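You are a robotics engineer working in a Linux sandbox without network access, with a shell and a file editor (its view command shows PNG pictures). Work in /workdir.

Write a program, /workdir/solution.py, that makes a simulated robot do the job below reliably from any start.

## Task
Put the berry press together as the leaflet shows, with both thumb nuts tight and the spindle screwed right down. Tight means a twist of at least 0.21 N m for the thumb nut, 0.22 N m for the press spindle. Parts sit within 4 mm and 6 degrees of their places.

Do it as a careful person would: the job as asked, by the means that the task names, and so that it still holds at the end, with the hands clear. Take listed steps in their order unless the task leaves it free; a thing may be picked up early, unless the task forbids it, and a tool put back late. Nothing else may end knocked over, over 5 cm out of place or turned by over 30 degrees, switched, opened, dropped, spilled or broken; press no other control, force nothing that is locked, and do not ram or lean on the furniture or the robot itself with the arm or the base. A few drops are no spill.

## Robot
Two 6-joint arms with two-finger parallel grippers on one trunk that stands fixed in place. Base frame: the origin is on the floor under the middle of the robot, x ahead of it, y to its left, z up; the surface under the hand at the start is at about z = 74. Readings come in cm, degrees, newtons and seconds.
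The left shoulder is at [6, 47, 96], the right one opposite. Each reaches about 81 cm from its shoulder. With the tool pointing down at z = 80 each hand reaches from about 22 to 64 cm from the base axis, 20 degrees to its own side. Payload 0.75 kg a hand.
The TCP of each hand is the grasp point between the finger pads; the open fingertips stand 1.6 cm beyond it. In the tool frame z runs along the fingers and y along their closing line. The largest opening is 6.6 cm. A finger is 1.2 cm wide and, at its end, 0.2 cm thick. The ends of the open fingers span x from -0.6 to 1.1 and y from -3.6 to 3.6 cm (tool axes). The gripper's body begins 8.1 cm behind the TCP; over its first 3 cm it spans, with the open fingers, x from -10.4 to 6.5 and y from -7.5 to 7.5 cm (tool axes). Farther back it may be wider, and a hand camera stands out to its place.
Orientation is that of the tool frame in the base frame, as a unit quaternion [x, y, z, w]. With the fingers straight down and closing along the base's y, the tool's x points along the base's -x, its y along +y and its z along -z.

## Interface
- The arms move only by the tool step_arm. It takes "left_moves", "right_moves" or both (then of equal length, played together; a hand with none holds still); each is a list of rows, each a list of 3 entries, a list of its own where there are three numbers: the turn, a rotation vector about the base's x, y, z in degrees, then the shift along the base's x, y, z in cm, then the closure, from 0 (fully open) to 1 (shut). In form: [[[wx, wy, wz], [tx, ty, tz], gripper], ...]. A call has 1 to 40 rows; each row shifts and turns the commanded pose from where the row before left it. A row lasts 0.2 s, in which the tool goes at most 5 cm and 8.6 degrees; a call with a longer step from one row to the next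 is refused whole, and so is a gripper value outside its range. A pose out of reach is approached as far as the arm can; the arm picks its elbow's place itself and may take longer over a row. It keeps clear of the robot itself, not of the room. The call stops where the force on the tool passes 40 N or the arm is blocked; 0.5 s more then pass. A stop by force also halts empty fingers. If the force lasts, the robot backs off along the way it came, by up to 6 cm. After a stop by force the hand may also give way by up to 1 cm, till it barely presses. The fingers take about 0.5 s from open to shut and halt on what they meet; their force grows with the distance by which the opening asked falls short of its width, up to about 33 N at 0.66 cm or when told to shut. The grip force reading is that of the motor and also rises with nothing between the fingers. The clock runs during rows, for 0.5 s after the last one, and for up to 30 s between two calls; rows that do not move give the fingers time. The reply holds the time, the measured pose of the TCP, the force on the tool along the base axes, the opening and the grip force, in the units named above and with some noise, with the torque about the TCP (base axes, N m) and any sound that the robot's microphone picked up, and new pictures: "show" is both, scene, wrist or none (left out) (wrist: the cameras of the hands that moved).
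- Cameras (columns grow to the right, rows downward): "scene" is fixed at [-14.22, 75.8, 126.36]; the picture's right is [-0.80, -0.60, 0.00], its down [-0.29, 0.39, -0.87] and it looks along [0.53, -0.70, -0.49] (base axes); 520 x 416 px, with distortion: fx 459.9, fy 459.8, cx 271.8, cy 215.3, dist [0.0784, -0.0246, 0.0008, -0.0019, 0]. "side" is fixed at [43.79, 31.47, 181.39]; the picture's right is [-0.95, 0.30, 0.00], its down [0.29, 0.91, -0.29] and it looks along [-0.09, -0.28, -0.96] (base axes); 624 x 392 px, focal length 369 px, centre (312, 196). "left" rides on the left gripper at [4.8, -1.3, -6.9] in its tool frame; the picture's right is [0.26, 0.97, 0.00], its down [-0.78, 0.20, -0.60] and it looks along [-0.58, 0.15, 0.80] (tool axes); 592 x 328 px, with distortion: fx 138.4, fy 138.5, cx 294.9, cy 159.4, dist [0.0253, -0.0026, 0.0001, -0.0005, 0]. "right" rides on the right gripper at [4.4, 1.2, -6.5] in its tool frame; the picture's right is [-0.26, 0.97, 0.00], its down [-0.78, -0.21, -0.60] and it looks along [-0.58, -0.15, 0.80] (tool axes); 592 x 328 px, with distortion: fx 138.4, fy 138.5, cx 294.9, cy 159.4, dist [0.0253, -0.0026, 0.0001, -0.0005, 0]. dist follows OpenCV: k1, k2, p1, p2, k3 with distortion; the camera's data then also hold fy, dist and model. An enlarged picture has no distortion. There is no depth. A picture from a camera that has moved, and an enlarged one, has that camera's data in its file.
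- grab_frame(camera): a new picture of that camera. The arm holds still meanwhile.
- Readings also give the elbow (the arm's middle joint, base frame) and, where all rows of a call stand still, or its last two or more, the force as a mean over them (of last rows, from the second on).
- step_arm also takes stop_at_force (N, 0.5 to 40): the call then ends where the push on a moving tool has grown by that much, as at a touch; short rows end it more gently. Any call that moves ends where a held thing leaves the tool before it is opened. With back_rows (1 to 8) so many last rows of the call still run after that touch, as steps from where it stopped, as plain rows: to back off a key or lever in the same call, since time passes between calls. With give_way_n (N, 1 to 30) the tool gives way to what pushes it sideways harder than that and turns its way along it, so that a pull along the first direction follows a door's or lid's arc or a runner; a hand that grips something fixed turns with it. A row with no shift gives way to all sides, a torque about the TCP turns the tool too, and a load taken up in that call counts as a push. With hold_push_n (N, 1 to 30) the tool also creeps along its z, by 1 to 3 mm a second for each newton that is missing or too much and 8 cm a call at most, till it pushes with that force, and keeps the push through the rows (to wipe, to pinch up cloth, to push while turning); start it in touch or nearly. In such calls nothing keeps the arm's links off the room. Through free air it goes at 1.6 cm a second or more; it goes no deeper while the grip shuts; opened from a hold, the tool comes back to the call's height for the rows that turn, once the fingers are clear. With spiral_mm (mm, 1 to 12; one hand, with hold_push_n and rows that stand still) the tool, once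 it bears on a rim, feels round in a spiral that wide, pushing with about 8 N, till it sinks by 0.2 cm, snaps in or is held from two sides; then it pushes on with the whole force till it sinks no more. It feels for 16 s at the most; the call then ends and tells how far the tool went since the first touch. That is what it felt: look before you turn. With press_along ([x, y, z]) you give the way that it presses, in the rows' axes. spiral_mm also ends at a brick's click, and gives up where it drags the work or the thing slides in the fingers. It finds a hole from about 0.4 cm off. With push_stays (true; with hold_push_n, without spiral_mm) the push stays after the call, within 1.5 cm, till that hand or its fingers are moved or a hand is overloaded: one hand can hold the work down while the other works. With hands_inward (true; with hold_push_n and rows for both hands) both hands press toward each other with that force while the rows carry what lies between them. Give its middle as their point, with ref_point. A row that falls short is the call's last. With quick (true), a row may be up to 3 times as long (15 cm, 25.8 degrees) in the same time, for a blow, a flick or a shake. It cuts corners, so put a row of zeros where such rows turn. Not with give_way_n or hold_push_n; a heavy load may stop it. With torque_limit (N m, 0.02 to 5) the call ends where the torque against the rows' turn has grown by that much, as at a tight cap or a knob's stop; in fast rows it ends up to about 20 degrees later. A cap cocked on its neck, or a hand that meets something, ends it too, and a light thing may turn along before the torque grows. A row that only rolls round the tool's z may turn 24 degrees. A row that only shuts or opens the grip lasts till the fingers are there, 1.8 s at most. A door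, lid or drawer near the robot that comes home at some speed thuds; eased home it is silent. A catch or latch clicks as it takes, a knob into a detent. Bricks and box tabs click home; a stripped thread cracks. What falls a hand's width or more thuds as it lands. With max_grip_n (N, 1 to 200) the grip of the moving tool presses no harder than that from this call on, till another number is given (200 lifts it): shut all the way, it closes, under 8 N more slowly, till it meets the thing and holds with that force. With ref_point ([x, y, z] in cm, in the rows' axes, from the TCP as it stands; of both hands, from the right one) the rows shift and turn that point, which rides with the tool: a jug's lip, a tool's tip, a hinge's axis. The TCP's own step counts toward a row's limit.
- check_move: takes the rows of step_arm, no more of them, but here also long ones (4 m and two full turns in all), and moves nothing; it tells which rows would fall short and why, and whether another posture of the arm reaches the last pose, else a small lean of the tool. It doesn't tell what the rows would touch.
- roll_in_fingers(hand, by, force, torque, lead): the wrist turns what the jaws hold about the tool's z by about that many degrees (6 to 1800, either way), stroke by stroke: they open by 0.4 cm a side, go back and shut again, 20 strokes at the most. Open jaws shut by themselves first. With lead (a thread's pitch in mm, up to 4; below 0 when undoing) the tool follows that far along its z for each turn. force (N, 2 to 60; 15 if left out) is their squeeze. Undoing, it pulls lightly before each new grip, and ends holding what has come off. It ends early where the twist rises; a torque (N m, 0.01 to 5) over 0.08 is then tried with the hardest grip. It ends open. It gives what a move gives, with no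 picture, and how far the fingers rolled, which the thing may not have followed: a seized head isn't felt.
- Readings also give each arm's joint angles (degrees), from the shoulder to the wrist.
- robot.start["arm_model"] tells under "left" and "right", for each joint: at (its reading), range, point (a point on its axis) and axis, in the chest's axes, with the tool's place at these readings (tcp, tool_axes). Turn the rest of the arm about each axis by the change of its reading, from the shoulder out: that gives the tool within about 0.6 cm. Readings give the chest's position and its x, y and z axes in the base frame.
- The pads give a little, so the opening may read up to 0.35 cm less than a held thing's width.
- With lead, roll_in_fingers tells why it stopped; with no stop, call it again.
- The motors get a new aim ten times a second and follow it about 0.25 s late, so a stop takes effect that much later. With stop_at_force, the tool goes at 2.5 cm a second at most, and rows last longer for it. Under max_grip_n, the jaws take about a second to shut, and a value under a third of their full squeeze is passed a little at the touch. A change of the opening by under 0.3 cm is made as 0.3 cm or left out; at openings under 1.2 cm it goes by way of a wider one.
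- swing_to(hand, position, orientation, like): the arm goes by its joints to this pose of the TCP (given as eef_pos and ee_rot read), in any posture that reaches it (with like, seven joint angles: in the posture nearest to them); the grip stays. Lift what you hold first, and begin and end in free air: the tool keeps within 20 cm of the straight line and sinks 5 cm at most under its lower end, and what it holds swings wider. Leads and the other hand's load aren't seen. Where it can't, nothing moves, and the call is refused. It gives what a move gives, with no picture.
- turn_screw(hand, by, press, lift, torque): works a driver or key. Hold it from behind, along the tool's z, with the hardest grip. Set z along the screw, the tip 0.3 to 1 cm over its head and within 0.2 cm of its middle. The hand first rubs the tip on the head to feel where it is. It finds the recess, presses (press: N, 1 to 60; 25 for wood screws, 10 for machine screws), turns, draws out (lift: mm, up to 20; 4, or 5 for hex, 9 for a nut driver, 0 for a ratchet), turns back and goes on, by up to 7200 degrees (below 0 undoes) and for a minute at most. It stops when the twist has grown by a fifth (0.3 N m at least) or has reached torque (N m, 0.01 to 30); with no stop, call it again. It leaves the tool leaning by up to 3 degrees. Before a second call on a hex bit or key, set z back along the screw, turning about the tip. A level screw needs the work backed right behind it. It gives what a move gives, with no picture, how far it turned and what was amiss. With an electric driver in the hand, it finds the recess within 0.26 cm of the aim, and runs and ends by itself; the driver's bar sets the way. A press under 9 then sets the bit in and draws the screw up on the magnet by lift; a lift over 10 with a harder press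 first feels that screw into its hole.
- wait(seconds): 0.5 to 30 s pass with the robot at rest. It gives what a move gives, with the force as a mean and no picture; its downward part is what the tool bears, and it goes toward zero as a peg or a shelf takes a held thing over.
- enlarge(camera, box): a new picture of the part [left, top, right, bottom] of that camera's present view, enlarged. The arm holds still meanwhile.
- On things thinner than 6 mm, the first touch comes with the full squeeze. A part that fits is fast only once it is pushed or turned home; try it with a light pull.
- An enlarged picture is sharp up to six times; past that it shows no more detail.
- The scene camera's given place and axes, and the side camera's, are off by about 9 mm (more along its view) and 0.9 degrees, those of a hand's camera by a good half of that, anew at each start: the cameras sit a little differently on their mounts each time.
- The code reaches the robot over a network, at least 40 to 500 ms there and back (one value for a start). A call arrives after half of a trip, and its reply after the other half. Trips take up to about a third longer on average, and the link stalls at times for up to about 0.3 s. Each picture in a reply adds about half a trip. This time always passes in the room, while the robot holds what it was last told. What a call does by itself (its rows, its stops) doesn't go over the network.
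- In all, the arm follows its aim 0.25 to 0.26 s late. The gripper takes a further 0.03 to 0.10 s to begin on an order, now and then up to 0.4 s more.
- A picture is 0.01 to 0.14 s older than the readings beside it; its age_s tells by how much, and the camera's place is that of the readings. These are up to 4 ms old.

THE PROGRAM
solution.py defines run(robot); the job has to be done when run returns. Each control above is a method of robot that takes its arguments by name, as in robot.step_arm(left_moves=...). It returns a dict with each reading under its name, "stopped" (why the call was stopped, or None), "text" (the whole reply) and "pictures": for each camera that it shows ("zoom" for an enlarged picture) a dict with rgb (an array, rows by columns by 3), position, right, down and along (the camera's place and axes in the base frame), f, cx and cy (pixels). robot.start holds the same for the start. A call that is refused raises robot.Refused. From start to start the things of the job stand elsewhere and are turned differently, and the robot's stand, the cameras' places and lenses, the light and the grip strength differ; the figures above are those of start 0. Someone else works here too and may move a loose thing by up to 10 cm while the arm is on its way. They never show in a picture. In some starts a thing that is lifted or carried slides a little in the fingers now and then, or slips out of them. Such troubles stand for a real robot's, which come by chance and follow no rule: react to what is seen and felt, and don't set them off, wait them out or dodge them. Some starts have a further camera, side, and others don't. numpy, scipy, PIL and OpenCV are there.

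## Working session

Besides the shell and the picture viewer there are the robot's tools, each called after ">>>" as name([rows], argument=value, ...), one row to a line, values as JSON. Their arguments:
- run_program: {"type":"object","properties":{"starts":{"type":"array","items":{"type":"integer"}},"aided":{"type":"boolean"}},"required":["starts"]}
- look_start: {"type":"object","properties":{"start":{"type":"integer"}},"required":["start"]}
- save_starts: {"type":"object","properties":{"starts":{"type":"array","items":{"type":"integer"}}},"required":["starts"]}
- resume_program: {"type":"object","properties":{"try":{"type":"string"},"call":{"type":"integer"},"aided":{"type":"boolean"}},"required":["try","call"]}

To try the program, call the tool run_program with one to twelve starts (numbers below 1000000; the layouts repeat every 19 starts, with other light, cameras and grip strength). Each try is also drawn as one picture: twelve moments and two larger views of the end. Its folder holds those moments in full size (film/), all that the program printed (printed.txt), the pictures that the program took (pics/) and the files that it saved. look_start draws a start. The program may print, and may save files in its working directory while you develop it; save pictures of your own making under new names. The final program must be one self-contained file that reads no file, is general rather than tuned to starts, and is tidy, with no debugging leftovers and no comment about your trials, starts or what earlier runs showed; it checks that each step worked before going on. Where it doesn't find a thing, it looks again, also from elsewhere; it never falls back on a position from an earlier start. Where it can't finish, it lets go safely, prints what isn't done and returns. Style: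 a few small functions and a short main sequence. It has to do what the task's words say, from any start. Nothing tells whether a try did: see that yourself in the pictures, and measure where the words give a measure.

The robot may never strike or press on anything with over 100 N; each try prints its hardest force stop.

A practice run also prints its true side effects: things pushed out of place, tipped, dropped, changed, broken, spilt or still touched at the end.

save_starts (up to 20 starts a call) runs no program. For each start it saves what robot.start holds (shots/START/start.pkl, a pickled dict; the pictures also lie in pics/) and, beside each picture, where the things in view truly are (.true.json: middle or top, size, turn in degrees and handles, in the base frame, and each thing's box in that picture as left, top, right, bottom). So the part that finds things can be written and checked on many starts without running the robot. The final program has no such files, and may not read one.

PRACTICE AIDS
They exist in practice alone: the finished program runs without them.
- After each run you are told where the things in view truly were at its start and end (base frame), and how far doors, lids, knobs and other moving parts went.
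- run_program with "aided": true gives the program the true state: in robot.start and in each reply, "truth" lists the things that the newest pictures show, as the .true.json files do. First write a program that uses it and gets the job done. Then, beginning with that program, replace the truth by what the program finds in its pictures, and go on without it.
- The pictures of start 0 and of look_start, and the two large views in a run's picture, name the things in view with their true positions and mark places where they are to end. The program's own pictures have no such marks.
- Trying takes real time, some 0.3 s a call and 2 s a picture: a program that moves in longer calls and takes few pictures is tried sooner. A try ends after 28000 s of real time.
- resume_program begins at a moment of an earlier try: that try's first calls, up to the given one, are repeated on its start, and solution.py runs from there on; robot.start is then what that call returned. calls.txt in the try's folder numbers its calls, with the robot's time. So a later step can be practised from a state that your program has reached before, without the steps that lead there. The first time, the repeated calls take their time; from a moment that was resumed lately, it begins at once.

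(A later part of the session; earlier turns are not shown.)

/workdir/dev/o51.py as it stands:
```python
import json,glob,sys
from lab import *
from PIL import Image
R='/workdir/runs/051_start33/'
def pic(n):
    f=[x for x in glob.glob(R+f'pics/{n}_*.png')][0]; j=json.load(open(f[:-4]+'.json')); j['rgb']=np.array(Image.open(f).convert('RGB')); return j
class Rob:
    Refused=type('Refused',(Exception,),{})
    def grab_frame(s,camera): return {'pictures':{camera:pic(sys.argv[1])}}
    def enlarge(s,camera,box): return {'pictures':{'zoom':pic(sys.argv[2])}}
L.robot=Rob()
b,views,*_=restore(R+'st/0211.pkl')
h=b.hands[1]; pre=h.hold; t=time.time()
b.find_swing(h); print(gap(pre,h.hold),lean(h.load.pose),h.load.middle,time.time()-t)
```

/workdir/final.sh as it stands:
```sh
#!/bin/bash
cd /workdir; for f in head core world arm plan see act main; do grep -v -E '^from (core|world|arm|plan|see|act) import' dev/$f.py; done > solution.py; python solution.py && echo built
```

```bash
cd /workdir/dev; ls ../runs/051_start33/pics | grep png | tail -50 | tr '\n' ' '; sed -n 200,220p ../runs/051_start33/calls.txt | cut -c1-150
```

```text
113_zoom.png 114_zoom.png 131_left.png 132_zoom.png 133_zoom.png 136_left.png 137_zoom.png 138_zoom.png 156_left.png 157_zoom.png 158_zoom.png 160_left.png 161_zoom.png 162_zoom.png 178_left.png 179_zoom.png 180_zoom.png 183_left.png 184_zoom.png 185_zoom.png 198_left.png 199_zoom.png 200_zoom.png 205_right.png 206_zoom.png 207_zoom.png 219_right.png 220_zoom.png 221_zoom.png 225_right.png 226_zoom.png 227_zoom.png 234_scene.png 236_scene.png 238_right.png 239_zoom.png 240_zoom.png 241_right.png 242_zoom.png 243_zoom.png 245_right.png 246_zoom.png 253_right.png 254_zoom.png 255_zoom.png 258_right.png 259_zoom.png 260_zoom.png 261_zoom.png 262_zoom.png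 200 290.2 s step_arm
201 291.4 s step_arm
202 296.4 s step_arm
203 298.0 s step_arm
204 299.6 s step_arm
205 302.2 s step_arm
206 302.3 s grab_frame
207 302.8 s enlarge
208 302.9 s enlarge
209 304.4 s grab_frame
210 304.8 s enlarge
211 305.0 s enlarge
212 308.1 s step_arm
213 308.2 s grab_frame
214 308.3 s enlarge
215 313.0 s step_arm
216 316.3 s step_arm
217 317.5 s wait
218 319.0 s step_arm
219 322.0 s step_arm
220 322.1 s grab_frame
```

```bash
cd /workdir/dev; python o51.py 245 246
```

```text
[ -8.73   0.57   4.55  -9.23 -67.29 -11.79] 67.57617402890943 [ -9.88 -20.57  14.28] 2.2126948833465576
```

```bash
cd /workdir; rm -rf dev_bak_052; mkdir dev_bak_052; cp dev/{head,core,world,arm,plan,see,act,main}.py dev_bak_052/; ./final.sh; cp solution.py solution_052.py; awk 'length>120{print FILENAME": "FNR": "length}' solution.py; python -m pyflakes solution.py 2>&1 | head; python - <<'E'
import ast,builtins
src=open('/workdir/solution.py').read(); t=ast.parse(src)
import collections,re
defs=[n.name for n in ast.walk(t) if isinstance(n,(ast.FunctionDef,ast.ClassDef))]
top=[x.id for n in t.body if isinstance(n,ast.Assign) for tg in n.targets for x in ast.walk(tg) if isinstance(x,ast.Name)]
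print('unused',[d for d in defs+top if len(re.findall(r'\b'+d+r'\b',src))<2])
stored={x.id for x in ast.walk(t) if isinstance(x,ast.Name) and not isinstance(x.ctx,ast.Load)}|{a.arg for a in ast.walk(t) if isinstance(a,ast.arg)}|set(defs)|{(a.asname or a.name).split('.')[0] for n in ast.walk(t) if isinstance(n,(ast.Import,ast.ImportFrom)) for a in n.names}|{h.name for h in ast.walk(t) if isinstance(h,ast.ExceptHandler)}
print('undefined',{x.id for x in ast.walk(t) if isinstance(x,ast.Name) and isinstance(x.ctx,ast.Load)}-stored-set(dir(builtins)))
E
wc -l solution.py; head -14 solution.py; df -h /workdir | tail -1
```

```text
built
python3.13: No module named pyflakes
unused ['run']
undefined set()
1974 solution.py
"""Puts the berry press together as its leaflet shows.

Every part is found by fitting the edges of its model to the pictures, and the same fit corrects the arms' readings.
The base is drawn within reach, the parts are set in one by one, each checked in its seat, the nuts and the spindle
are turned till the twist stops them, and the base is pushed back. A step that goes wrong is set right and tried again.
"""
import os

os.environ['OMP_NUM_THREADS'] = os.environ['OPENBLAS_NUM_THREADS'] = '1'  # the matrices are too small for threads

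from collections import namedtuple

import cv2
import numpy as np
/dev/vda        252G   27G   55G  33% /
```

>>> run_program(starts=[1011,1012,1013,1014,1015,1016,1017,1018,1019,1020])

```text
start 1011: the program ran to its end; ended at 1960 s after 1036 calls; force stops 0; side effects: none; picture: runs/052_start1011/film.png
truly, at the start (base frame, cm): oak stave middle [32.5, 19.0, 79.3], turned -90.0 degrees; oak stave middle [32.5, 24.5, 79.3], turned -90.0 degrees; oak stave middle [32.5, 30.0, 79.3], turned -90.0 degrees; oak stave middle [32.5, 35.5, 79.3], turned -90.0 degrees; oak stave middle [39.5, 19.0, 79.3], turned -90.0 degrees; oak stave middle [39.5, 24.5, 79.3], turned -90.0 degrees; oak stave middle [39.5, 30.0, 79.3], turned -90.0 degrees; oak stave middle [39.5, 35.5, 79.3], turned -90.0 degrees; basket hoop middle [35.5, -18.5, 76.0], turned -90.0 degrees; press ram middle [34.0, -32.8, 79.9], turned -143.0 degrees; press beam middle [22.6, 25.9, 76.2], turned 100.0 degrees; hollow post middle [47.5, 22.0, 80.7], turned -90.0 degrees; hollow post middle [47.5, 30.0, 80.7], turned -90.0 degrees; thumb nut middle [19.7, -15.2, 75.3], turned -91.0 degrees; thumb nut middle [21.1, -30.3, 76.0], turned -13.0 degrees; press spindle middle [45.0, -31.0, 78.9], turned -90.0 degrees
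truly, at the end (base frame, cm): oak stave middle [40.8, 1.6, 81.3], turned -42.0 degrees; oak stave middle [34.4, 1.2, 81.3], turned -132.0 degrees; oak stave middle [34.1, 7.6, 81.3], turned 138.0 degrees; oak stave middle [37.7, 0.1, 81.3], turned 93.0 degrees; oak stave middle [32.9, 4.4, 81.3], turned -177.0 degrees; oak stave middle [40.4, 7.9, 81.3], turned -132.0 degrees; oak stave middle [37.2, 9.1, 81.3], turned 93.0 degrees; oak stave middle [41.9, 4.8, 81.3], turned -177.0 degrees; basket hoop middle [37.4, 4.6, 84.4], turned -87.0 degrees; press ram middle [37.5, 4.7, 81.9], turned -35.0 degrees; press beam middle [37.4, 4.6, 89.2], turned -87.0 degrees; hollow post middle [37.9, -4.0, 82.7], turned -169.0 degrees; hollow post middle [37.0, 13.2, 82.7], turned -140.0 degrees; thumb nut middle [37.0, 13.2, 91.0], turned 29.0 degrees; thumb nut middle [37.9, -4.0, 91.0], turned -33.0 degrees; press spindle middle [37.4, 4.6, 90.7], turned 68.0 degrees
Trying again: the nut slipped out of the fingers
The press is put together.

start 1012: the program ran to its end; ended at 2055 s after 1205 calls; force stops 1, the hardest at 40 N; side effects: none; picture: runs/052_start1012/film.png
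truly, at the start (base frame, cm): oak stave middle [32.5, 19.0, 79.3], turned -90.0 degrees; oak stave middle [32.5, 24.5, 79.3], turned -90.0 degrees; oak stave middle [32.5, 30.0, 79.3], turned -90.0 degrees; oak stave middle [32.5, 35.5, 79.3], turned -90.0 degrees; oak stave middle [39.5, 19.0, 79.3], turned -90.0 degrees; oak stave middle [39.5, 24.5, 79.3], turned -90.0 degrees; oak stave middle [39.5, 30.0, 79.3], turned -90.0 degrees; oak stave middle [39.5, 35.5, 79.3], turned -90.0 degrees; basket hoop middle [35.5, -18.5, 76.0], turned -90.0 degrees; press ram middle [28.6, -36.7, 79.9], turned 64.0 degrees; press beam middle [27.6, 31.7, 76.2], turned 95.0 degrees; hollow post middle [47.5, 22.0, 80.7], turned -90.0 degrees; hollow post middle [47.5, 30.0, 80.7], turned -90.0 degrees; thumb nut middle [19.4, -17.1, 75.3], turned 81.0 degrees; thumb nut middle [27.4, -27.4, 76.0], turned -18.0 degrees; press spindle middle [40.6, -26.9, 76.3], turned 36.0 degrees
truly, at the end (base frame, cm): oak stave middle [38.1, 8.5, 81.3], turned 90.0 degrees; oak stave middle [42.6, 4.0, 81.3], turned 180.0 degrees; oak stave middle [35.0, 0.8, 81.3], turned -135.0 degrees; oak stave middle [34.9, 7.2, 81.3], turned 135.0 degrees; oak stave middle [33.6, 4.0, 81.3], turned -180.0 degrees; oak stave middle [41.2, 7.2, 81.3], turned -135.0 degrees; oak stave middle [38.1, -0.5, 81.3], turned -90.0 degrees; oak stave middle [41.3, 0.9, 81.3], turned -45.0 degrees; basket hoop middle [38.1, 4.1, 84.4], turned 90.0 degrees; press ram middle [38.2, 4.1, 81.9], turned 171.0 degrees; press beam middle [38.1, 4.1, 89.2], turned 90.0 degrees; hollow post middle [38.1, -4.7, 82.7], turned -172.0 degrees; hollow post middle [38.1, 12.6, 82.7], turned -142.0 degrees; thumb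 nut middle [38.1, 12.6, 91.0], turned -142.0 degrees; thumb nut middle [38.2, -4.6, 91.0], turned -106.0 degrees; press spindle middle [38.1, 4.1, 90.7], turned 85.0 degrees
The press is put together.

start 1013: the program ran to its end; ended at 3059 s after 1680 calls; force stops 2, the hardest at 54 N; side effects: none; picture: runs/052_start1013/film.png
truly, at the start (base frame, cm): oak stave middle [47.5, 14.0, 79.3], turned -90.0 degrees; oak stave middle [47.5, 19.5, 79.3], turned -90.0 degrees; oak stave middle [47.5, 25.0, 79.3], turned -90.0 degrees; oak stave middle [47.5, 30.5, 79.3], turned -90.0 degrees; oak stave middle [54.5, 14.0, 79.3], turned -90.0 degrees; oak stave middle [54.5, 19.5, 79.3], turned -90.0 degrees; oak stave middle [54.5, 25.0, 79.3], turned -90.0 degrees; oak stave middle [54.5, 30.5, 79.3], turned -90.0 degrees; basket hoop middle [44.6, -44.2, 75.7], turned 82.0 degrees; press ram middle [36.8, -7.1, 79.9], turned 176.0 degrees; press beam middle [37.0, 30.7, 76.2], turned 105.0 degrees; hollow post middle [62.5, 17.0, 80.7], turned -90.0 degrees; hollow post middle [62.5, 25.0, 80.7], turned -90.0 degrees; thumb nut middle [34.9, -20.5, 75.0], turned 155.0 degrees; thumb nut middle [45.6, -31.9, 76.0], turned -95.0 degrees; press spindle middle [60.0, -36.0, 78.9], turned -90.0 degrees
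truly, at the end (base frame, cm): oak stave middle [56.7, -8.3, 81.3], turned 133.0 degrees; oak stave middle [53.5, -9.6, 81.3], turned 88.0 degrees; oak stave middle [58.1, -5.2, 81.3], turned 179.0 degrees; oak stave middle [50.3, -8.2, 81.3], turned 43.0 degrees; oak stave middle [49.1, -5.0, 81.3], turned -2.0 degrees; oak stave middle [50.5, -1.8, 81.3], turned 133.0 degrees; oak stave middle [56.8, -2.1, 81.3], turned -137.0 degrees; oak stave middle [53.7, -0.7, 81.3], turned -92.0 degrees; basket hoop middle [53.6, -5.1, 84.4], turned -92.0 degrees; press ram middle [53.5, -5.2, 81.9], turned 130.0 degrees; press beam middle [53.6, -5.0, 89.2], turned 88.0 degrees; hollow post middle [53.9, 3.5, 82.7], turned -128.0 degrees; hollow post middle [53.4, -13.6, 82.7], turned -98.0 degrees; thumb nut middle [53.8, 3.5, 91.0], turned -67.0 degrees; thumb nut middle [53.4, -13.7, 91.0], turned -111.0 degrees; press spindle middle [53.6, -5.0, 90.7], turned -146.0 degrees
Trying again: stopped in row 39 (right hand): the force on the tool passed its limit at 54 N (the readings are from after the stop); the commanded pose is now the measured one
The press is put together.

start 1014: the program ran to its end; ended at 2288 s after 1273 calls; force stops 1, the hardest at 40 N; side effects: none; picture: runs/052_start1014/film.png
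truly, at the start (base frame, cm): oak stave middle [37.5, 24.0, 79.3], turned -90.0 degrees; oak stave middle [37.5, 29.5, 79.3], turned -90.0 degrees; oak stave middle [37.5, 35.0, 79.3], turned -90.0 degrees; oak stave middle [37.5, 40.5, 79.3], turned -90.0 degrees; oak stave middle [44.5, 24.0, 79.3], turned -90.0 degrees; oak stave middle [44.5, 29.5, 79.3], turned -90.0 degrees; oak stave middle [44.5, 35.0, 79.3], turned -90.0 degrees; oak stave middle [44.5, 40.5, 79.3], turned -90.0 degrees; basket hoop middle [40.5, -13.5, 76.0], turned -90.0 degrees; press ram middle [27.3, -34.0, 79.5], turned -119.0 degrees; press beam middle [34.8, 47.0, 75.9], turned 172.0 degrees; hollow post middle [52.5, 27.0, 80.7], turned -90.0 degrees; hollow post middle [52.5, 35.0, 80.7], turned -90.0 degrees; thumb nut middle [28.9, -8.5, 76.0], turned -132.0 degrees; thumb nut middle [32.3, -22.9, 76.0], turned 45.0 degrees; press spindle middle [51.7, -23.7, 76.3], turned -147.0 degrees
truly, at the end (base frame, cm): oak stave middle [46.2, 5.6, 81.3], turned -45.0 degrees; oak stave middle [46.3, 11.9, 81.3], turned 44.0 degrees; oak stave middle [39.8, 5.6, 81.3], turned -136.0 degrees; oak stave middle [43.0, 4.3, 81.3], turned 90.0 degrees; oak stave middle [38.6, 8.8, 81.3], turned 0.0 degrees; oak stave middle [43.1, 13.2, 81.3], turned -90.0 degrees; oak stave middle [47.6, 8.7, 81.3], turned 179.0 degrees; oak stave middle [40.0, 12.0, 81.3], turned -46.0 degrees; basket hoop middle [43.1, 8.7, 84.4], turned 90.0 degrees; press ram middle [43.2, 8.9, 81.9], turned 7.0 degrees; press beam middle [43.2, 8.7, 89.2], turned -91.0 degrees; hollow post middle [43.0, 0.1, 82.7], turned -128.0 degrees; hollow post middle [43.2, 17.3, 82.7], turned -143.0 degrees; thumb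 nut middle [43.0, 0.2, 91.0], turned -146.0 degrees; thumb nut middle [43.2, 17.4, 91.0], turned 41.0 degrees; press spindle middle [43.2, 8.7, 90.7], turned 97.0 degrees
Trying again: no grasp is found for the beam
The press is put together.

start 1015: the program ran to its end; ended at 1945 s after 1005 calls; force stops 0; side effects: none; picture: runs/052_start1015/film.png
truly, at the start (base frame, cm): oak stave middle [32.5, 19.0, 79.3], turned -90.0 degrees; oak stave middle [32.5, 24.5, 79.3], turned -90.0 degrees; oak stave middle [32.5, 30.0, 79.3], turned -90.0 degrees; oak stave middle [32.5, 35.5, 79.3], turned -90.0 degrees; oak stave middle [39.5, 19.0, 79.3], turned -90.0 degrees; oak stave middle [39.5, 24.5, 79.3], turned -90.0 degrees; oak stave middle [39.5, 30.0, 79.3], turned -90.0 degrees; oak stave middle [39.5, 35.5, 79.3], turned -90.0 degrees; basket hoop middle [33.3, -19.3, 76.0], turned 176.0 degrees; press ram middle [24.4, -39.0, 79.5], turned -169.0 degrees; press beam middle [25.0, 27.0, 76.2], turned -90.0 degrees; hollow post middle [47.5, 22.0, 80.7], turned -90.0 degrees; hollow post middle [47.5, 30.0, 80.7], turned -90.0 degrees; thumb nut middle [20.0, -28.0, 75.3], turned 54.0 degrees; thumb nut middle [35.6, -32.6, 76.0], turned 156.0 degrees; press spindle middle [45.0, -31.0, 78.9], turned -90.0 degrees
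truly, at the end (base frame, cm): oak stave middle [41.7, 4.7, 81.3], turned 179.0 degrees; oak stave middle [34.0, 1.7, 81.3], turned -136.0 degrees; oak stave middle [32.7, 4.9, 81.3], turned 179.0 degrees; oak stave middle [37.1, 0.3, 81.3], turned 89.0 degrees; oak stave middle [34.0, 8.0, 81.3], turned 134.0 degrees; oak stave middle [40.3, 1.6, 81.3], turned -46.0 degrees; oak stave middle [37.2, 9.3, 81.3], turned 89.0 degrees; oak stave middle [40.4, 7.9, 81.3], turned -136.0 degrees; basket hoop middle [37.2, 4.9, 84.4], turned 89.0 degrees; press ram middle [37.2, 5.0, 81.9], turned 11.0 degrees; press beam middle [37.1, 4.8, 89.2], turned -91.0 degrees; hollow post middle [37.0, -3.9, 82.7], turned -128.0 degrees; hollow post middle [37.3, 13.3, 82.7], turned -143.0 degrees; thumb nut middle [37.3, 13.4, 91.0], turned -124.0 degrees; thumb nut middle [37.0, -3.8, 91.0], turned -157.0 degrees; press spindle middle [37.1, 4.8, 90.7], turned -113.0 degrees
The press is put together.

start 1016: the program ran to its end; ended at 2520 s after 1498 calls; force stops 0; side effects: none; picture: runs/052_start1016/film.png
truly, at the start (base frame, cm): oak stave middle [37.5, 4.0, 79.3], turned -90.0 degrees; oak stave middle [37.5, 9.5, 79.3], turned -90.0 degrees; oak stave middle [37.5, 15.0, 79.3], turned -90.0 degrees; oak stave middle [37.5, 20.5, 79.3], turned -90.0 degrees; oak stave middle [44.5, 4.0, 79.3], turned -90.0 degrees; oak stave middle [44.5, 9.5, 79.3], turned -90.0 degrees; oak stave middle [44.5, 15.0, 79.3], turned -90.0 degrees; oak stave middle [44.5, 20.5, 79.3], turned -90.0 degrees; basket hoop middle [40.5, -33.5, 76.0], turned -90.0 degrees; press ram middle [53.4, -50.8, 79.9], turned 125.0 degrees; press beam middle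 [38.5, 28.3, 75.0], turned 4.0 degrees; hollow post middle [52.5, 7.0, 80.7], turned -90.0 degrees; hollow post middle [52.5, 15.0, 80.7], turned -90.0 degrees; thumb nut middle [25.0, -29.1, 75.3], turned 92.0 degrees; thumb nut middle [29.5, -43.0, 76.0], turned -90.0 degrees; press spindle middle [47.7, -43.7, 76.3], turned 150.0 degrees
truly, at the end (base frame, cm): oak stave middle [48.0, -16.1, 81.3], turned 135.0 degrees; oak stave middle [44.8, -8.5, 81.3], turned -90.0 degrees; oak stave middle [41.7, -9.8, 81.3], turned -45.0 degrees; oak stave middle [40.4, -12.9, 81.3], turned 180.0 degrees; oak stave middle [44.9, -17.4, 81.3], turned -90.0 degrees; oak stave middle [48.1, -9.7, 81.3], turned 45.0 degrees; oak stave middle [41.6, -16.1, 81.3], turned -135.0 degrees; oak stave middle [49.3, -12.9, 81.3], turned 0.0 degrees; basket hoop middle [44.9, -13.0, 84.4], turned -90.0 degrees; press ram middle [44.9, -12.8, 81.9], turned 20.0 degrees; press beam middle [44.9, -12.9, 89.2], turned -90.0 degrees; hollow post middle [44.9, -4.4, 82.7], turned -150.0 degrees; hollow post middle [44.9, -21.5, 82.7], turned -129.0 degrees; thumb nut middle [44.9, -21.5, 91.0], turned 54.0 degrees; thumb nut middle [44.9, -4.3, 91.0], turned -57.0 degrees; press spindle middle [44.9, -12.9, 90.7], turned -36.0 degrees
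Trying again: the ram slipped out of the fingers
Trying again: the ram slipped out of the fingers
Trying again: the spindle slipped out of the fingers
The press is put together.

start 1017: the program ran to its end; ended at 2464 s after 1347 calls; force stops 0; side effects: none; picture: runs/052_start1017/film.png
truly, at the start (base frame, cm): oak stave middle [37.5, 24.0, 79.3], turned -90.0 degrees; oak stave middle [37.5, 29.5, 79.3], turned -90.0 degrees; oak stave middle [37.5, 35.0, 79.3], turned -90.0 degrees; oak stave middle [37.5, 40.5, 79.3], turned -90.0 degrees; oak stave middle [44.5, 24.0, 79.3], turned -90.0 degrees; oak stave middle [44.5, 29.5, 79.3], turned -90.0 degrees; oak stave middle [44.5, 35.0, 79.3], turned -90.0 degrees; oak stave middle [44.5, 40.5, 79.3], turned -90.0 degrees; basket hoop middle [41.1, -11.0, 76.0], turned 92.0 degrees; press ram middle [39.8, -35.2, 79.3], turned -94.0 degrees; press beam middle [29.6, 43.1, 76.2], turned 104.0 degrees; hollow post middle [52.5, 27.0, 80.7], turned -90.0 degrees; hollow post middle [52.5, 35.0, 80.7], turned -90.0 degrees; thumb nut middle [28.3, -4.9, 76.0], turned 99.0 degrees; thumb nut middle [26.6, -21.6, 76.0], turned -54.0 degrees; press spindle middle [47.5, -24.3, 76.3], turned 153.0 degrees
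truly, at the end (base frame, cm): oak stave middle [47.2, 10.9, 81.3], turned 42.0 degrees; oak stave middle [40.8, 11.2, 81.3], turned -48.0 degrees; oak stave middle [40.5, 4.9, 81.3], turned -138.0 degrees; oak stave middle [43.5, 3.4, 81.3], turned 87.0 degrees; oak stave middle [39.3, 8.1, 81.3], turned -3.0 degrees; oak stave middle [46.8, 4.5, 81.3], turned -48.0 degrees; oak stave middle [44.1, 12.4, 81.3], turned -93.0 degrees; oak stave middle [48.3, 7.7, 81.3], turned 177.0 degrees; basket hoop middle [43.7, 7.9, 84.4], turned -93.0 degrees; press ram middle [43.7, 8.0, 81.9], turned 22.0 degrees; press beam middle [43.8, 7.8, 89.2], turned 86.0 degrees; hollow post middle [43.4, -0.7, 82.7], turned -176.0 degrees; hollow post middle [44.4, 16.4, 82.7], turned -146.0 degrees; thumb nut middle [43.3, -0.7, 91.0], turned 84.0 degrees; thumb nut middle [44.3, 16.5, 91.0], turned 53.0 degrees; press spindle middle [43.8, 7.8, 90.7], turned 103.0 degrees
The press is put together.

start 1018: the program ran to its end; ended at 1849 s after 939 calls; force stops 0; side effects: none; picture: runs/052_start1018/film.png
truly, at the start (base frame, cm): oak stave middle [37.5, 19.0, 79.3], turned -90.0 degrees; oak stave middle [37.5, 24.5, 79.3], turned -90.0 degrees; oak stave middle [37.5, 30.0, 79.3], turned -90.0 degrees; oak stave middle [37.5, 35.5, 79.3], turned -90.0 degrees; oak stave middle [44.5, 19.0, 79.3], turned -90.0 degrees; oak stave middle [44.5, 24.5, 79.3], turned -90.0 degrees; oak stave middle [44.5, 30.0, 79.3], turned -90.0 degrees; oak stave middle [44.5, 35.5, 79.3], turned -90.0 degrees; basket hoop middle [40.5, -18.5, 76.0], turned -90.0 degrees; press ram middle [43.6, -39.8, 79.3], turned 76.0 degrees; press beam middle [37.2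, 42.1, 75.7], turned 180.0 degrees; hollow post middle [52.5, 22.0, 80.7], turned -90.0 degrees; hollow post middle [52.5, 30.0, 80.7], turned -90.0 degrees; thumb nut middle [26.3, -25.3, 76.0], turned -101.0 degrees; thumb nut middle [31.9, -31.0, 76.0], turned -141.0 degrees; press spindle middle [50.0, -31.0, 78.9], turned -90.0 degrees
truly, at the end (base frame, cm): oak stave middle [34.2, 5.1, 81.3], turned -179.0 degrees; oak stave middle [35.4, 8.3, 81.3], turned -45.0 degrees; oak stave middle [35.5, 1.9, 81.3], turned -134.0 degrees; oak stave middle [38.7, 0.7, 81.3], turned 91.0 degrees; oak stave middle [41.8, 2.0, 81.3], turned -44.0 degrees; oak stave middle [41.8, 8.3, 81.3], turned -134.0 degrees; oak stave middle [38.6, 9.6, 81.3], turned -89.0 degrees; oak stave middle [43.1, 5.2, 81.3], turned -179.0 degrees; basket hoop middle [38.6, 5.2, 84.4], turned 91.0 degrees; press ram middle [38.6, 5.3, 81.9], turned -130.0 degrees; press beam middle [38.7, 5.0, 89.2], turned 90.0 degrees; hollow post middle [38.8, -3.5, 82.7], turned -128.0 degrees; hollow post middle [38.6, 13.7, 82.7], turned -141.0 degrees; thumb nut middle [26.3, -25.4, 76.0], turned -101.0 degrees; thumb nut middle [38.7, -3.5, 91.0], turned -81.0 degrees; press spindle middle [50.0, -31.1, 78.9], turned -90.0 degrees
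Trying again: no nut is to be seen
Trying again: no nut is to be seen
Trying again: no nut is to be seen
Trying again: no nut is to be seen
Trying again: no nut is to be seen
Trying again: no nut is to be seen
Trying again: no nut is to be seen
Trying again: no nut is to be seen
Not done: fitting a nut and all that comes after it.

start 1019: the program ran to its end; ended at 2119 s after 1213 calls; force stops 0; side effects: none; picture: runs/052_start1019/film.png
truly, at the start (base frame, cm): oak stave middle [37.5, 14.0, 79.3], turned -90.0 degrees; oak stave middle [37.5, 19.5, 79.3], turned -90.0 degrees; oak stave middle [37.5, 25.0, 79.3], turned -90.0 degrees; oak stave middle [37.5, 30.5, 79.3], turned -90.0 degrees; oak stave middle [44.5, 14.0, 79.3], turned -90.0 degrees; oak stave middle [44.5, 19.5, 79.3], turned -90.0 degrees; oak stave middle [44.5, 25.0, 79.3], turned -90.0 degrees; oak stave middle [44.5, 30.5, 79.3], turned -90.0 degrees; basket hoop middle [40.5, -23.5, 76.0], turned -90.0 degrees; press ram middle [28.5, -40.4, 79.9], turned -95.0 degrees; press beam middle [29.8, 16.9, 76.2], turned -96.0 degrees; hollow post middle [52.5, 17.0, 80.7], turned -90.0 degrees; hollow post middle [52.5, 25.0, 80.7], turned -90.0 degrees; thumb nut middle [24.9, -25.7, 75.0], turned -162.0 degrees; thumb nut middle [40.0, -32.1, 76.0], turned -104.0 degrees; press spindle middle [50.0, -36.0, 78.9], turned -90.0 degrees
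truly, at the end (base frame, cm): oak stave middle [42.9, -5.9, 81.3], turned 92.0 degrees; oak stave middle [39.7, -4.7, 81.3], turned -134.0 degrees; oak stave middle [38.2, -1.5, 81.3], turned -179.0 degrees; oak stave middle [42.6, 3.1, 81.3], turned 91.0 degrees; oak stave middle [45.8, 1.9, 81.3], turned -134.0 degrees; oak stave middle [46.0, -4.5, 81.3], turned -44.0 degrees; oak stave middle [47.2, -1.3, 81.3], turned -179.0 degrees; oak stave middle [39.5, 1.7, 81.3], turned -44.0 degrees; basket hoop middle [42.7, -1.4, 84.4], turned -89.0 degrees; press ram middle [42.6, -1.4, 81.9], turned -22.0 degrees; press beam middle [42.8, -1.4, 89.2], turned 91.0 degrees; hollow post middle [42.6, 7.2, 82.7], turned -141.0 degrees; hollow post middle [42.9, -10.0, 82.7], turned -125.0 degrees; thumb nut middle [42.6, 7.2, 91.0], turned 50.0 degrees; thumb nut middle [43.0, -10.0, 91.0], turned -102.0 degrees; press spindle middle [42.8, -1.4, 90.7], turned -146.0 degrees
The press is put together.

start 1020: the program ran to its end; ended at 2178 s after 1261 calls; force stops 0; side effects: none; picture: runs/052_start1020/film.png
truly, at the start (base frame, cm): oak stave middle [37.5, 14.0, 79.3], turned -90.0 degrees; oak stave middle [37.5, 19.5, 79.3], turned -90.0 degrees; oak stave middle [37.5, 25.0, 79.3], turned -90.0 degrees; oak stave middle [37.5, 30.5, 79.3], turned -90.0 degrees; oak stave middle [44.5, 14.0, 79.3], turned -90.0 degrees; oak stave middle [44.5, 19.5, 79.3], turned -90.0 degrees; oak stave middle [44.5, 25.0, 79.3], turned -90.0 degrees; oak stave middle [44.5, 30.5, 79.3], turned -90.0 degrees; basket hoop middle [40.5, -23.5, 76.0], turned -90.0 degrees; press ram middle [41.8, -38.1, 79.9], turned 83.0 degrees; press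 beam middle [28.4, 13.6, 76.2], turned -73.0 degrees; hollow post middle [52.5, 17.0, 80.7], turned -90.0 degrees; hollow post middle [52.5, 25.0, 80.7], turned -90.0 degrees; thumb nut middle [26.8, -33.3, 76.0], turned 119.0 degrees; thumb nut middle [32.1, -36.7, 76.0], turned 31.0 degrees; press spindle middle [55.4, -34.1, 76.3], turned -46.0 degrees
truly, at the end (base frame, cm): oak stave middle [45.7, -3.2, 81.3], turned -178.0 degrees; oak stave middle [38.2, -6.7, 81.3], turned -134.0 degrees; oak stave middle [36.7, -3.5, 81.3], turned -178.0 degrees; oak stave middle [41.1, 1.1, 81.3], turned 91.0 degrees; oak stave middle [44.3, -0.1, 81.3], turned -133.0 degrees; oak stave middle [41.4, -7.9, 81.3], turned 92.0 degrees; oak stave middle [38.0, -0.2, 81.3], turned -43.0 degrees; oak stave middle [44.5, -6.4, 81.3], turned 137.0 degrees; basket hoop middle [41.2, -3.4, 84.4], turned -89.0 degrees; press ram middle [41.2, -3.2, 81.9], turned 130.0 degrees; press beam middle [41.3, -3.3, 89.2], turned -89.0 degrees; hollow post middle [41.0, 5.2, 82.7], turned -141.0 degrees; hollow post middle [41.5, -11.9, 82.7], turned -140.0 degrees; thumb nut middle [41.5, -12.0, 91.0], turned 86.0 degrees; thumb nut middle [41.0, 5.2, 91.0], turned -126.0 degrees; press spindle middle [41.3, -3.3, 90.7], turned 63.0 degrees
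Trying again: the nut is not where it was
The press is put together.
```

```bash
cd /workdir; cmp solution.py solution_052.py && echo same; ls runs/052_start1018 runs/052_start1018/film; ls runs/052_start1018/pics | wc -l; cat pm.py idx.py
```

```text
same
runs/052_start1018:
calls.txt
film
film.png
pics
printed.txt
solution.py

runs/052_start1018/film:
00_0s.png
01_56s.png
02_112s.png
03_164s.png
04_272s.png
05_420s.png
06_652s.png
07_850s.png
08_1047s.png
09_1238s.png
10_1531s.png
11_1849s.png
828
# pm.py run first last [cols] [height] : montage of a final-file run's pictures
import sys,glob,cv2,numpy as np
run,a,b=sys.argv[1],int(sys.argv[2]),int(sys.argv[3]); cols=int(sys.argv[4]) if len(sys.argv)>4 else 3; H=int(sys.argv[5]) if len(sys.argv)>5 else 260
fs=sorted((int(f.split('/')[-1].split('_')[0]),f) for f in glob.glob(f'/workdir/runs/{run}/pics/*.png'))
ims=[]
for n,f in fs:
    if a<=n<=b:
        im=cv2.imread(f); im=cv2.resize(im,(im.shape[1]*H//im.shape[0],H),interpolation=cv2.INTER_AREA); W=592*H//328
        c=np.zeros((H,W,3),np.uint8); c[:,:im.shape[1]]=im[:,:W]; cv2.putText(c,f.split('/')[-1][:-4],(4,16),0,.55,(0,255,255),2); ims.append(c)
while len(ims)%cols: ims.append(0*ims[0])
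cv2.imwrite('/tmp/m.png',np.vstack([np.hstack(ims[i:i+cols]) for i in range(0,len(ims),cols)])); print(len(ims))
# picture numbers for call numbers
import sys,glob
run=sys.argv[1]; calls=[l.split() for l in open(f'/workdir/runs/{run}/calls.txt')]
pics=sorted(int(f.split('/')[-1].split('_')[0]) for f in glob.glob(f'/workdir/runs/{run}/pics/*.png'))
pc=[c for c in calls if c[3] in('enlarge','grab_frame')]; pics=pics[len(pics)-len(pc):]
a,b=int(sys.argv[2]),int(sys.argv[3]); m={c[0]:p for c,p in zip(pc,pics)}
print(' '.join(f"{c[0]}:{c[1]}:{c[3][:4]}"+(f'={m[c[0]]}' if c[0] in m else '') for c in calls if a<=int(c[0])<=b))
```

View /workdir/runs/052_start1018/film.png

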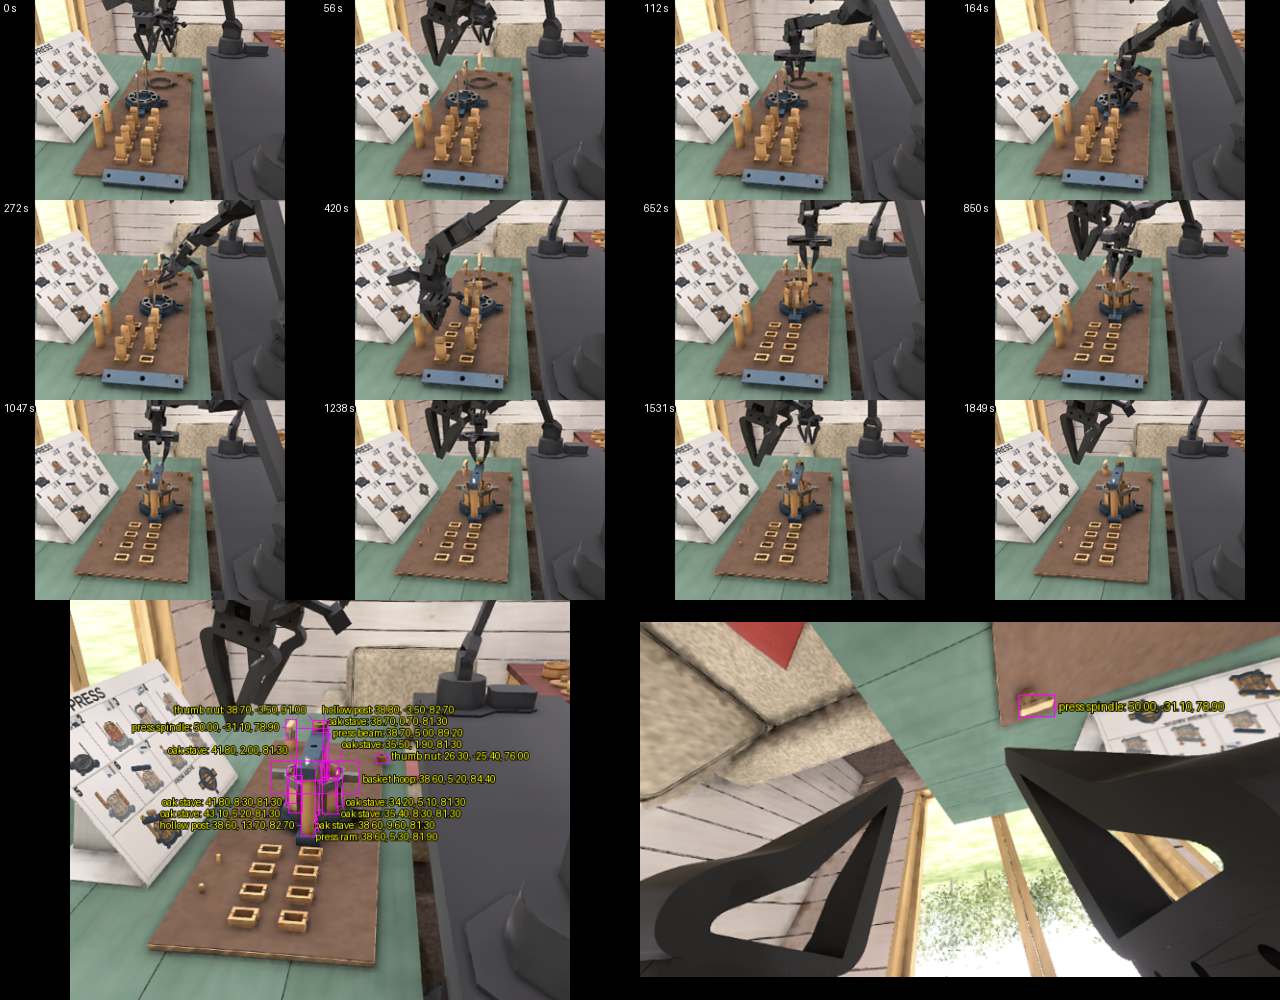

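```bash
cd /workdir; python idx.py 052_start1018 1 75; echo; python idx.py 052_start1018 735 800; python - <<'E'
import cv2,numpy as np,glob
ims=[]
for s in range(1011,1021):
    if s==1018: continue
    f=sorted(glob.glob(f'/workdir/runs/052_start{s}/pics/*_zoom.png'),key=lambda f:int(f.split('/')[-1].split('_')[0]))[-1]
    im=cv2.resize(cv2.imread(f),(420,336),interpolation=cv2.INTER_AREA); cv2.putText(im,str(s),(4,18),0,.6,(0,255,255),2); ims.append(im)
cv2.imwrite('/tmp/ends.png',np.vstack([np.hstack(ims[i:i+3]) for i in range(0,9,3)]))
E
```

```text
1:1.3:grab=1 2:3.0:step 3:3.3:enla=3 4:4.9:step 5:5.3:enla=5 6:7.0:step 7:7.4:grab=8 8:8.3:grab=9 9:10.2:step 10:10.5:enla=11 11:12.1:step 12:12.5:enla=14 13:14.2:step 14:14.5:grab=16 15:18.8:step 16:23.4:step 17:23.7:enla=20 18:24.6:enla=21 19:25.1:enla=23 20:30.0:step 21:30.4:grab=26 22:33.3:enla=27 23:33.8:enla=28 24:41.9:step 25:46.1:step 26:46.5:grab=32 27:48.5:enla=33 28:49.0:enla=35 29:52.4:enla=36 30:52.9:enla=37 31:56.3:enla=38 32:56.8:enla=40 33:60.1:enla=41 34:60.6:enla=42 35:65.8:step 36:66.1:grab=45 37:68.1:enla=46 38:68.6:enla=47 39:72.5:step 40:72.8:grab=50 41:77.9:step 42:78.2:grab=53 43:83.8:step 44:84.1:grab=56 45:88.4:step 46:91.4:step 47:91.7:grab=60 48:96.2:step 49:96.6:grab=62 50:101.4:step 51:101.8:grab=65 52:105.7:step 53:112.2:step 54:112.5:grab=70 55:113.2:enla=71 56:113.7:enla=72 57:116.0:step 58:119.4:step 59:120.8:step 60:122.3:step 61:123.7:step 62:125.1:step 63:126.6:step 64:128.1:step 65:129.5:step 66:130.9:step 67:132.4:step 68:133.9:step 69:135.6:step 70:139.0:step 71:139.3:grab=90 72:140.0:enla=91 73:140.6:enla=92 74:147.1:step 75:147.4:grab=95

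735:1335.9:step 736:1336.3:grab=795 737:1337.2:enla=796 738:1337.7:enla=797 739:1340.1:step 740:1342.1:step 741:1343.5:step 742:1352.8:step 743:1357.0:step 744:1358.4:step 745:1360.4:step 746:1369.4:step 747:1377.4:step 748:1377.7:grab=808 749:1378.7:enla=809 750:1379.2:enla=810 751:1381.8:step 752:1383.8:step 753:1385.2:step 754:1394.1:step 755:1398.7:step 756:1400.1:step 757:1402.2:step 758:1411.1:step 759:1418.9:step 760:1419.2:grab=820 761:1420.2:enla=821 762:1420.7:enla=822 763:1423.1:step 764:1425.1:step 765:1426.5:step 766:1429.3:step 767:1430.7:wait 768:1432.3:step 769:1434.3:step 770:1436.9:step 771:1437.2:grab=831 772:1438.2:enla=832 773:1438.7:enla=833 774:1441.2:step 775:1443.2:step 776:1444.6:step 777:1446.8:step 778:1448.2:wait 779:1449.6:step 780:1451.6:step 781:1458.7:step 782:1462.5:step 783:1464.0:step 784:1464.3:grab=845 785:1469.5:step 786:1473.5:step 787:1474.9:step 788:1475.3:grab=849 789:1479.6:step 790:1480.0:grab=851 791:1482.0:enla=852 792:1482.5:enla=853 793:1486.7:step 794:1487.0:grab=855 795:1492.2:step 796:1492.5:grab=857 797:1497.7:step 798:1498.0:grab=859 799:1503.0:step 800:1506.0:step
```

View /tmp/ends.png

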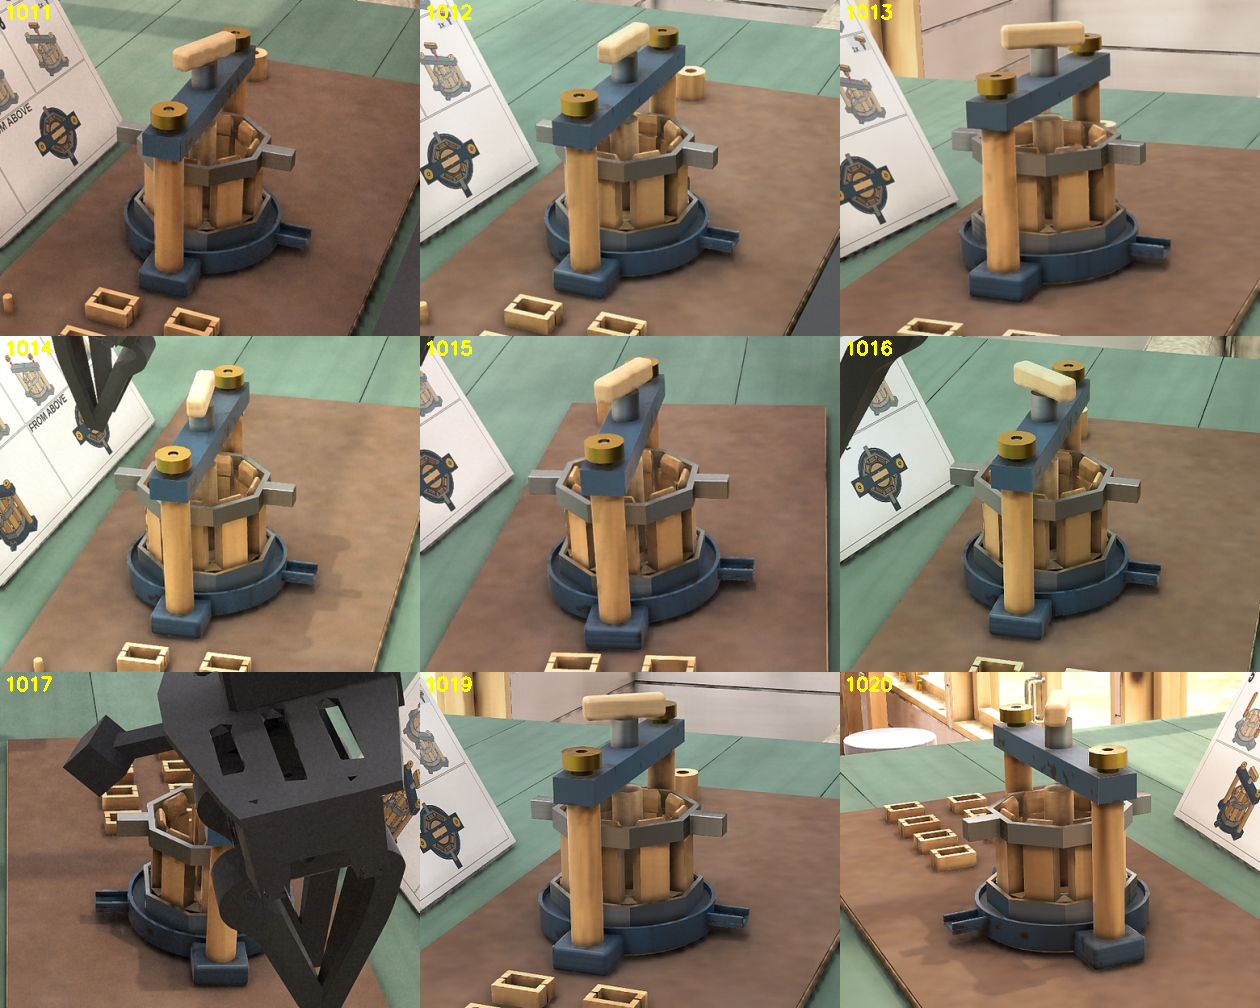

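```bash
cd /workdir; python pm.py 052_start1018 845 880 4 200; python idx.py 052_start1018 800 939 | tr ' ' '\n' | grep = | tr '\n' ' '
```

```text
20
801:1506.4:grab=862 803:1511.6:grab=864 805:1516.8:grab=866 807:1521.3:grab=868 810:1530.9:grab=872 812:1535.7:grab=874 813:1537.5:enla=875 814:1538.0:enla=876 816:1542.4:grab=878 818:1547.7:grab=880 820:1553.2:grab=882 823:1560.9:grab=885 825:1565.4:grab=887 827:1570.2:grab=889 829:1575.0:grab=891 832:1584.7:grab=894 834:1589.2:grab=896 835:1591.2:enla=897 836:1591.8:enla=898 838:1595.9:grab=900 840:1601.4:grab=902 842:1606.8:grab=904 845:1614.6:grab=908 847:1619.4:grab=910 849:1625.0:grab=912 851:1629.8:grab=914 854:1639.7:grab=917 856:1644.3:grab=919 857:1646.3:enla=920 858:1646.8:enla=921 860:1650.8:grab=923 862:1655.8:grab=925 864:1661.2:grab=927 867:1668.7:grab=930 869:1673.9:grab=932 871:1679.2:grab=934 873:1683.8:grab=936 876:1693.5:grab=939 878:1698.2:grab=942 879:1700.2:enla=943 880:1700.7:enla=944 882:1704.8:grab=946 884:1709.9:grab=948 886:1715.4:grab=950 889:1723.0:grab=953 891:1727.6:grab=955 893:1732.5:grab=957 895:1737.0:grab=959 898:1747.1:grab=962 900:1751.5:grab=964 901:1753.5:enla=965 902:1754.0:enla=966 904:1758.3:grab=968 906:1764.2:grab=970 908:1770.0:grab=972 911:1777.4:grab=975 913:1782.4:grab=977 915:1787.6:grab=980 917:1792.3:grab=982 920:1801.7:grab=985 922:1806.5:grab=987 923:1808.5:enla=988 924:1809.0:enla=989 926:1813.4:grab=991 928:1818.8:grab=993 930:1824.4:grab=995 933:1832.0:grab=998 935:1836.8:grab=1000 937:1842.5:grab=1002 939:1848.5:enla=1004 
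```

View /tmp/m.png

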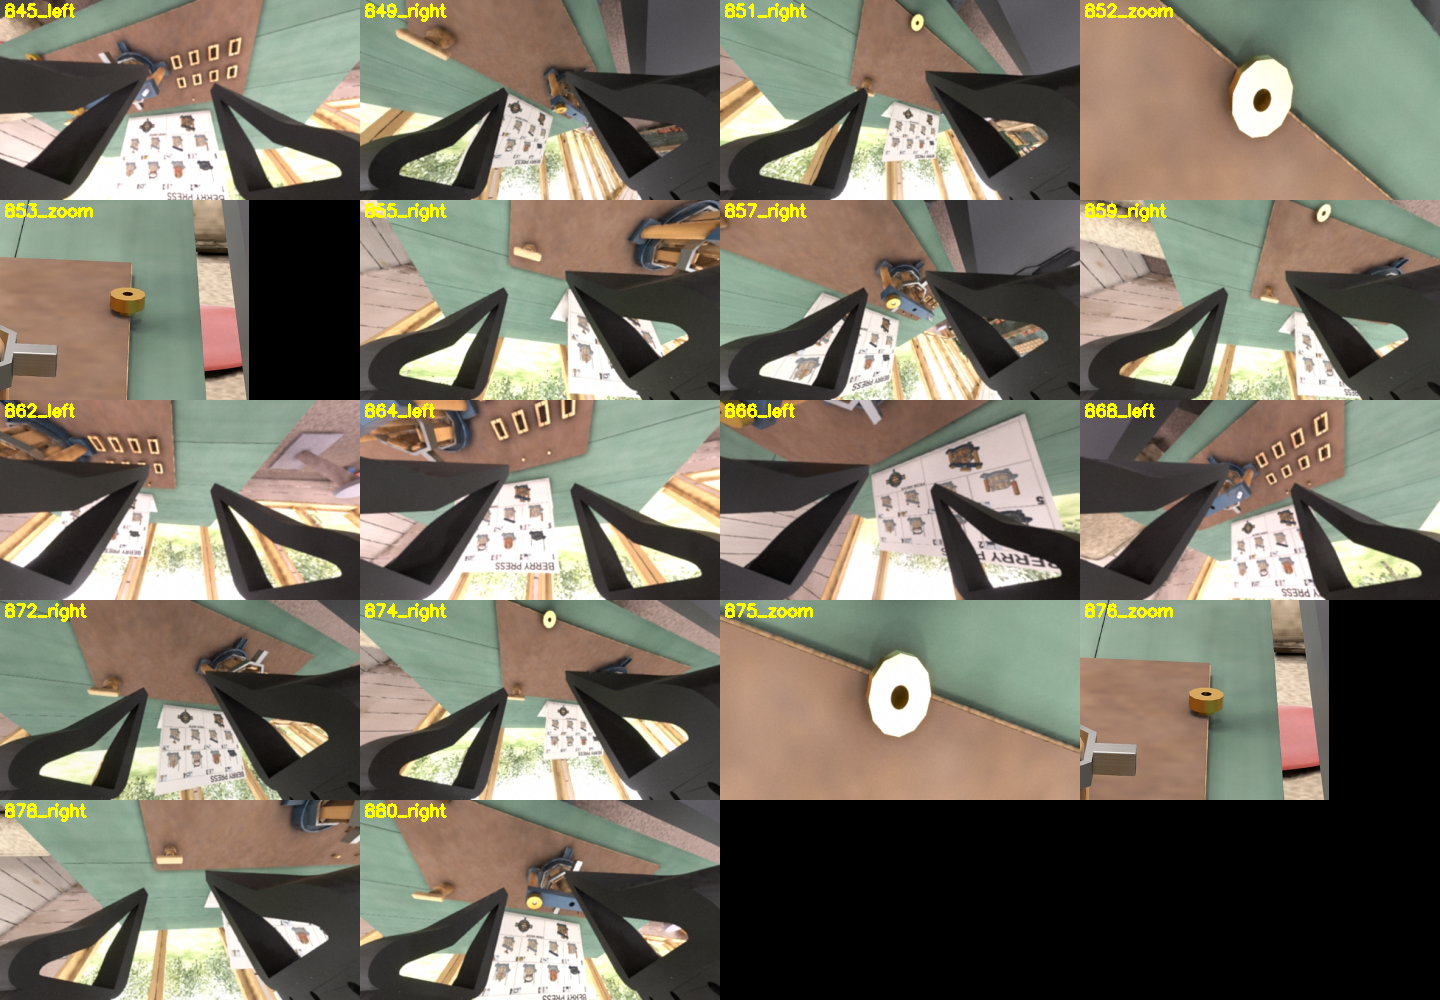

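>>> save_starts(starts=[1018])

```text
shots/1018: start.pkl, pics/000_scene.true.json, pics/000_right.true.json, pics/000_left.true.json, pics/000_side.true.json
```

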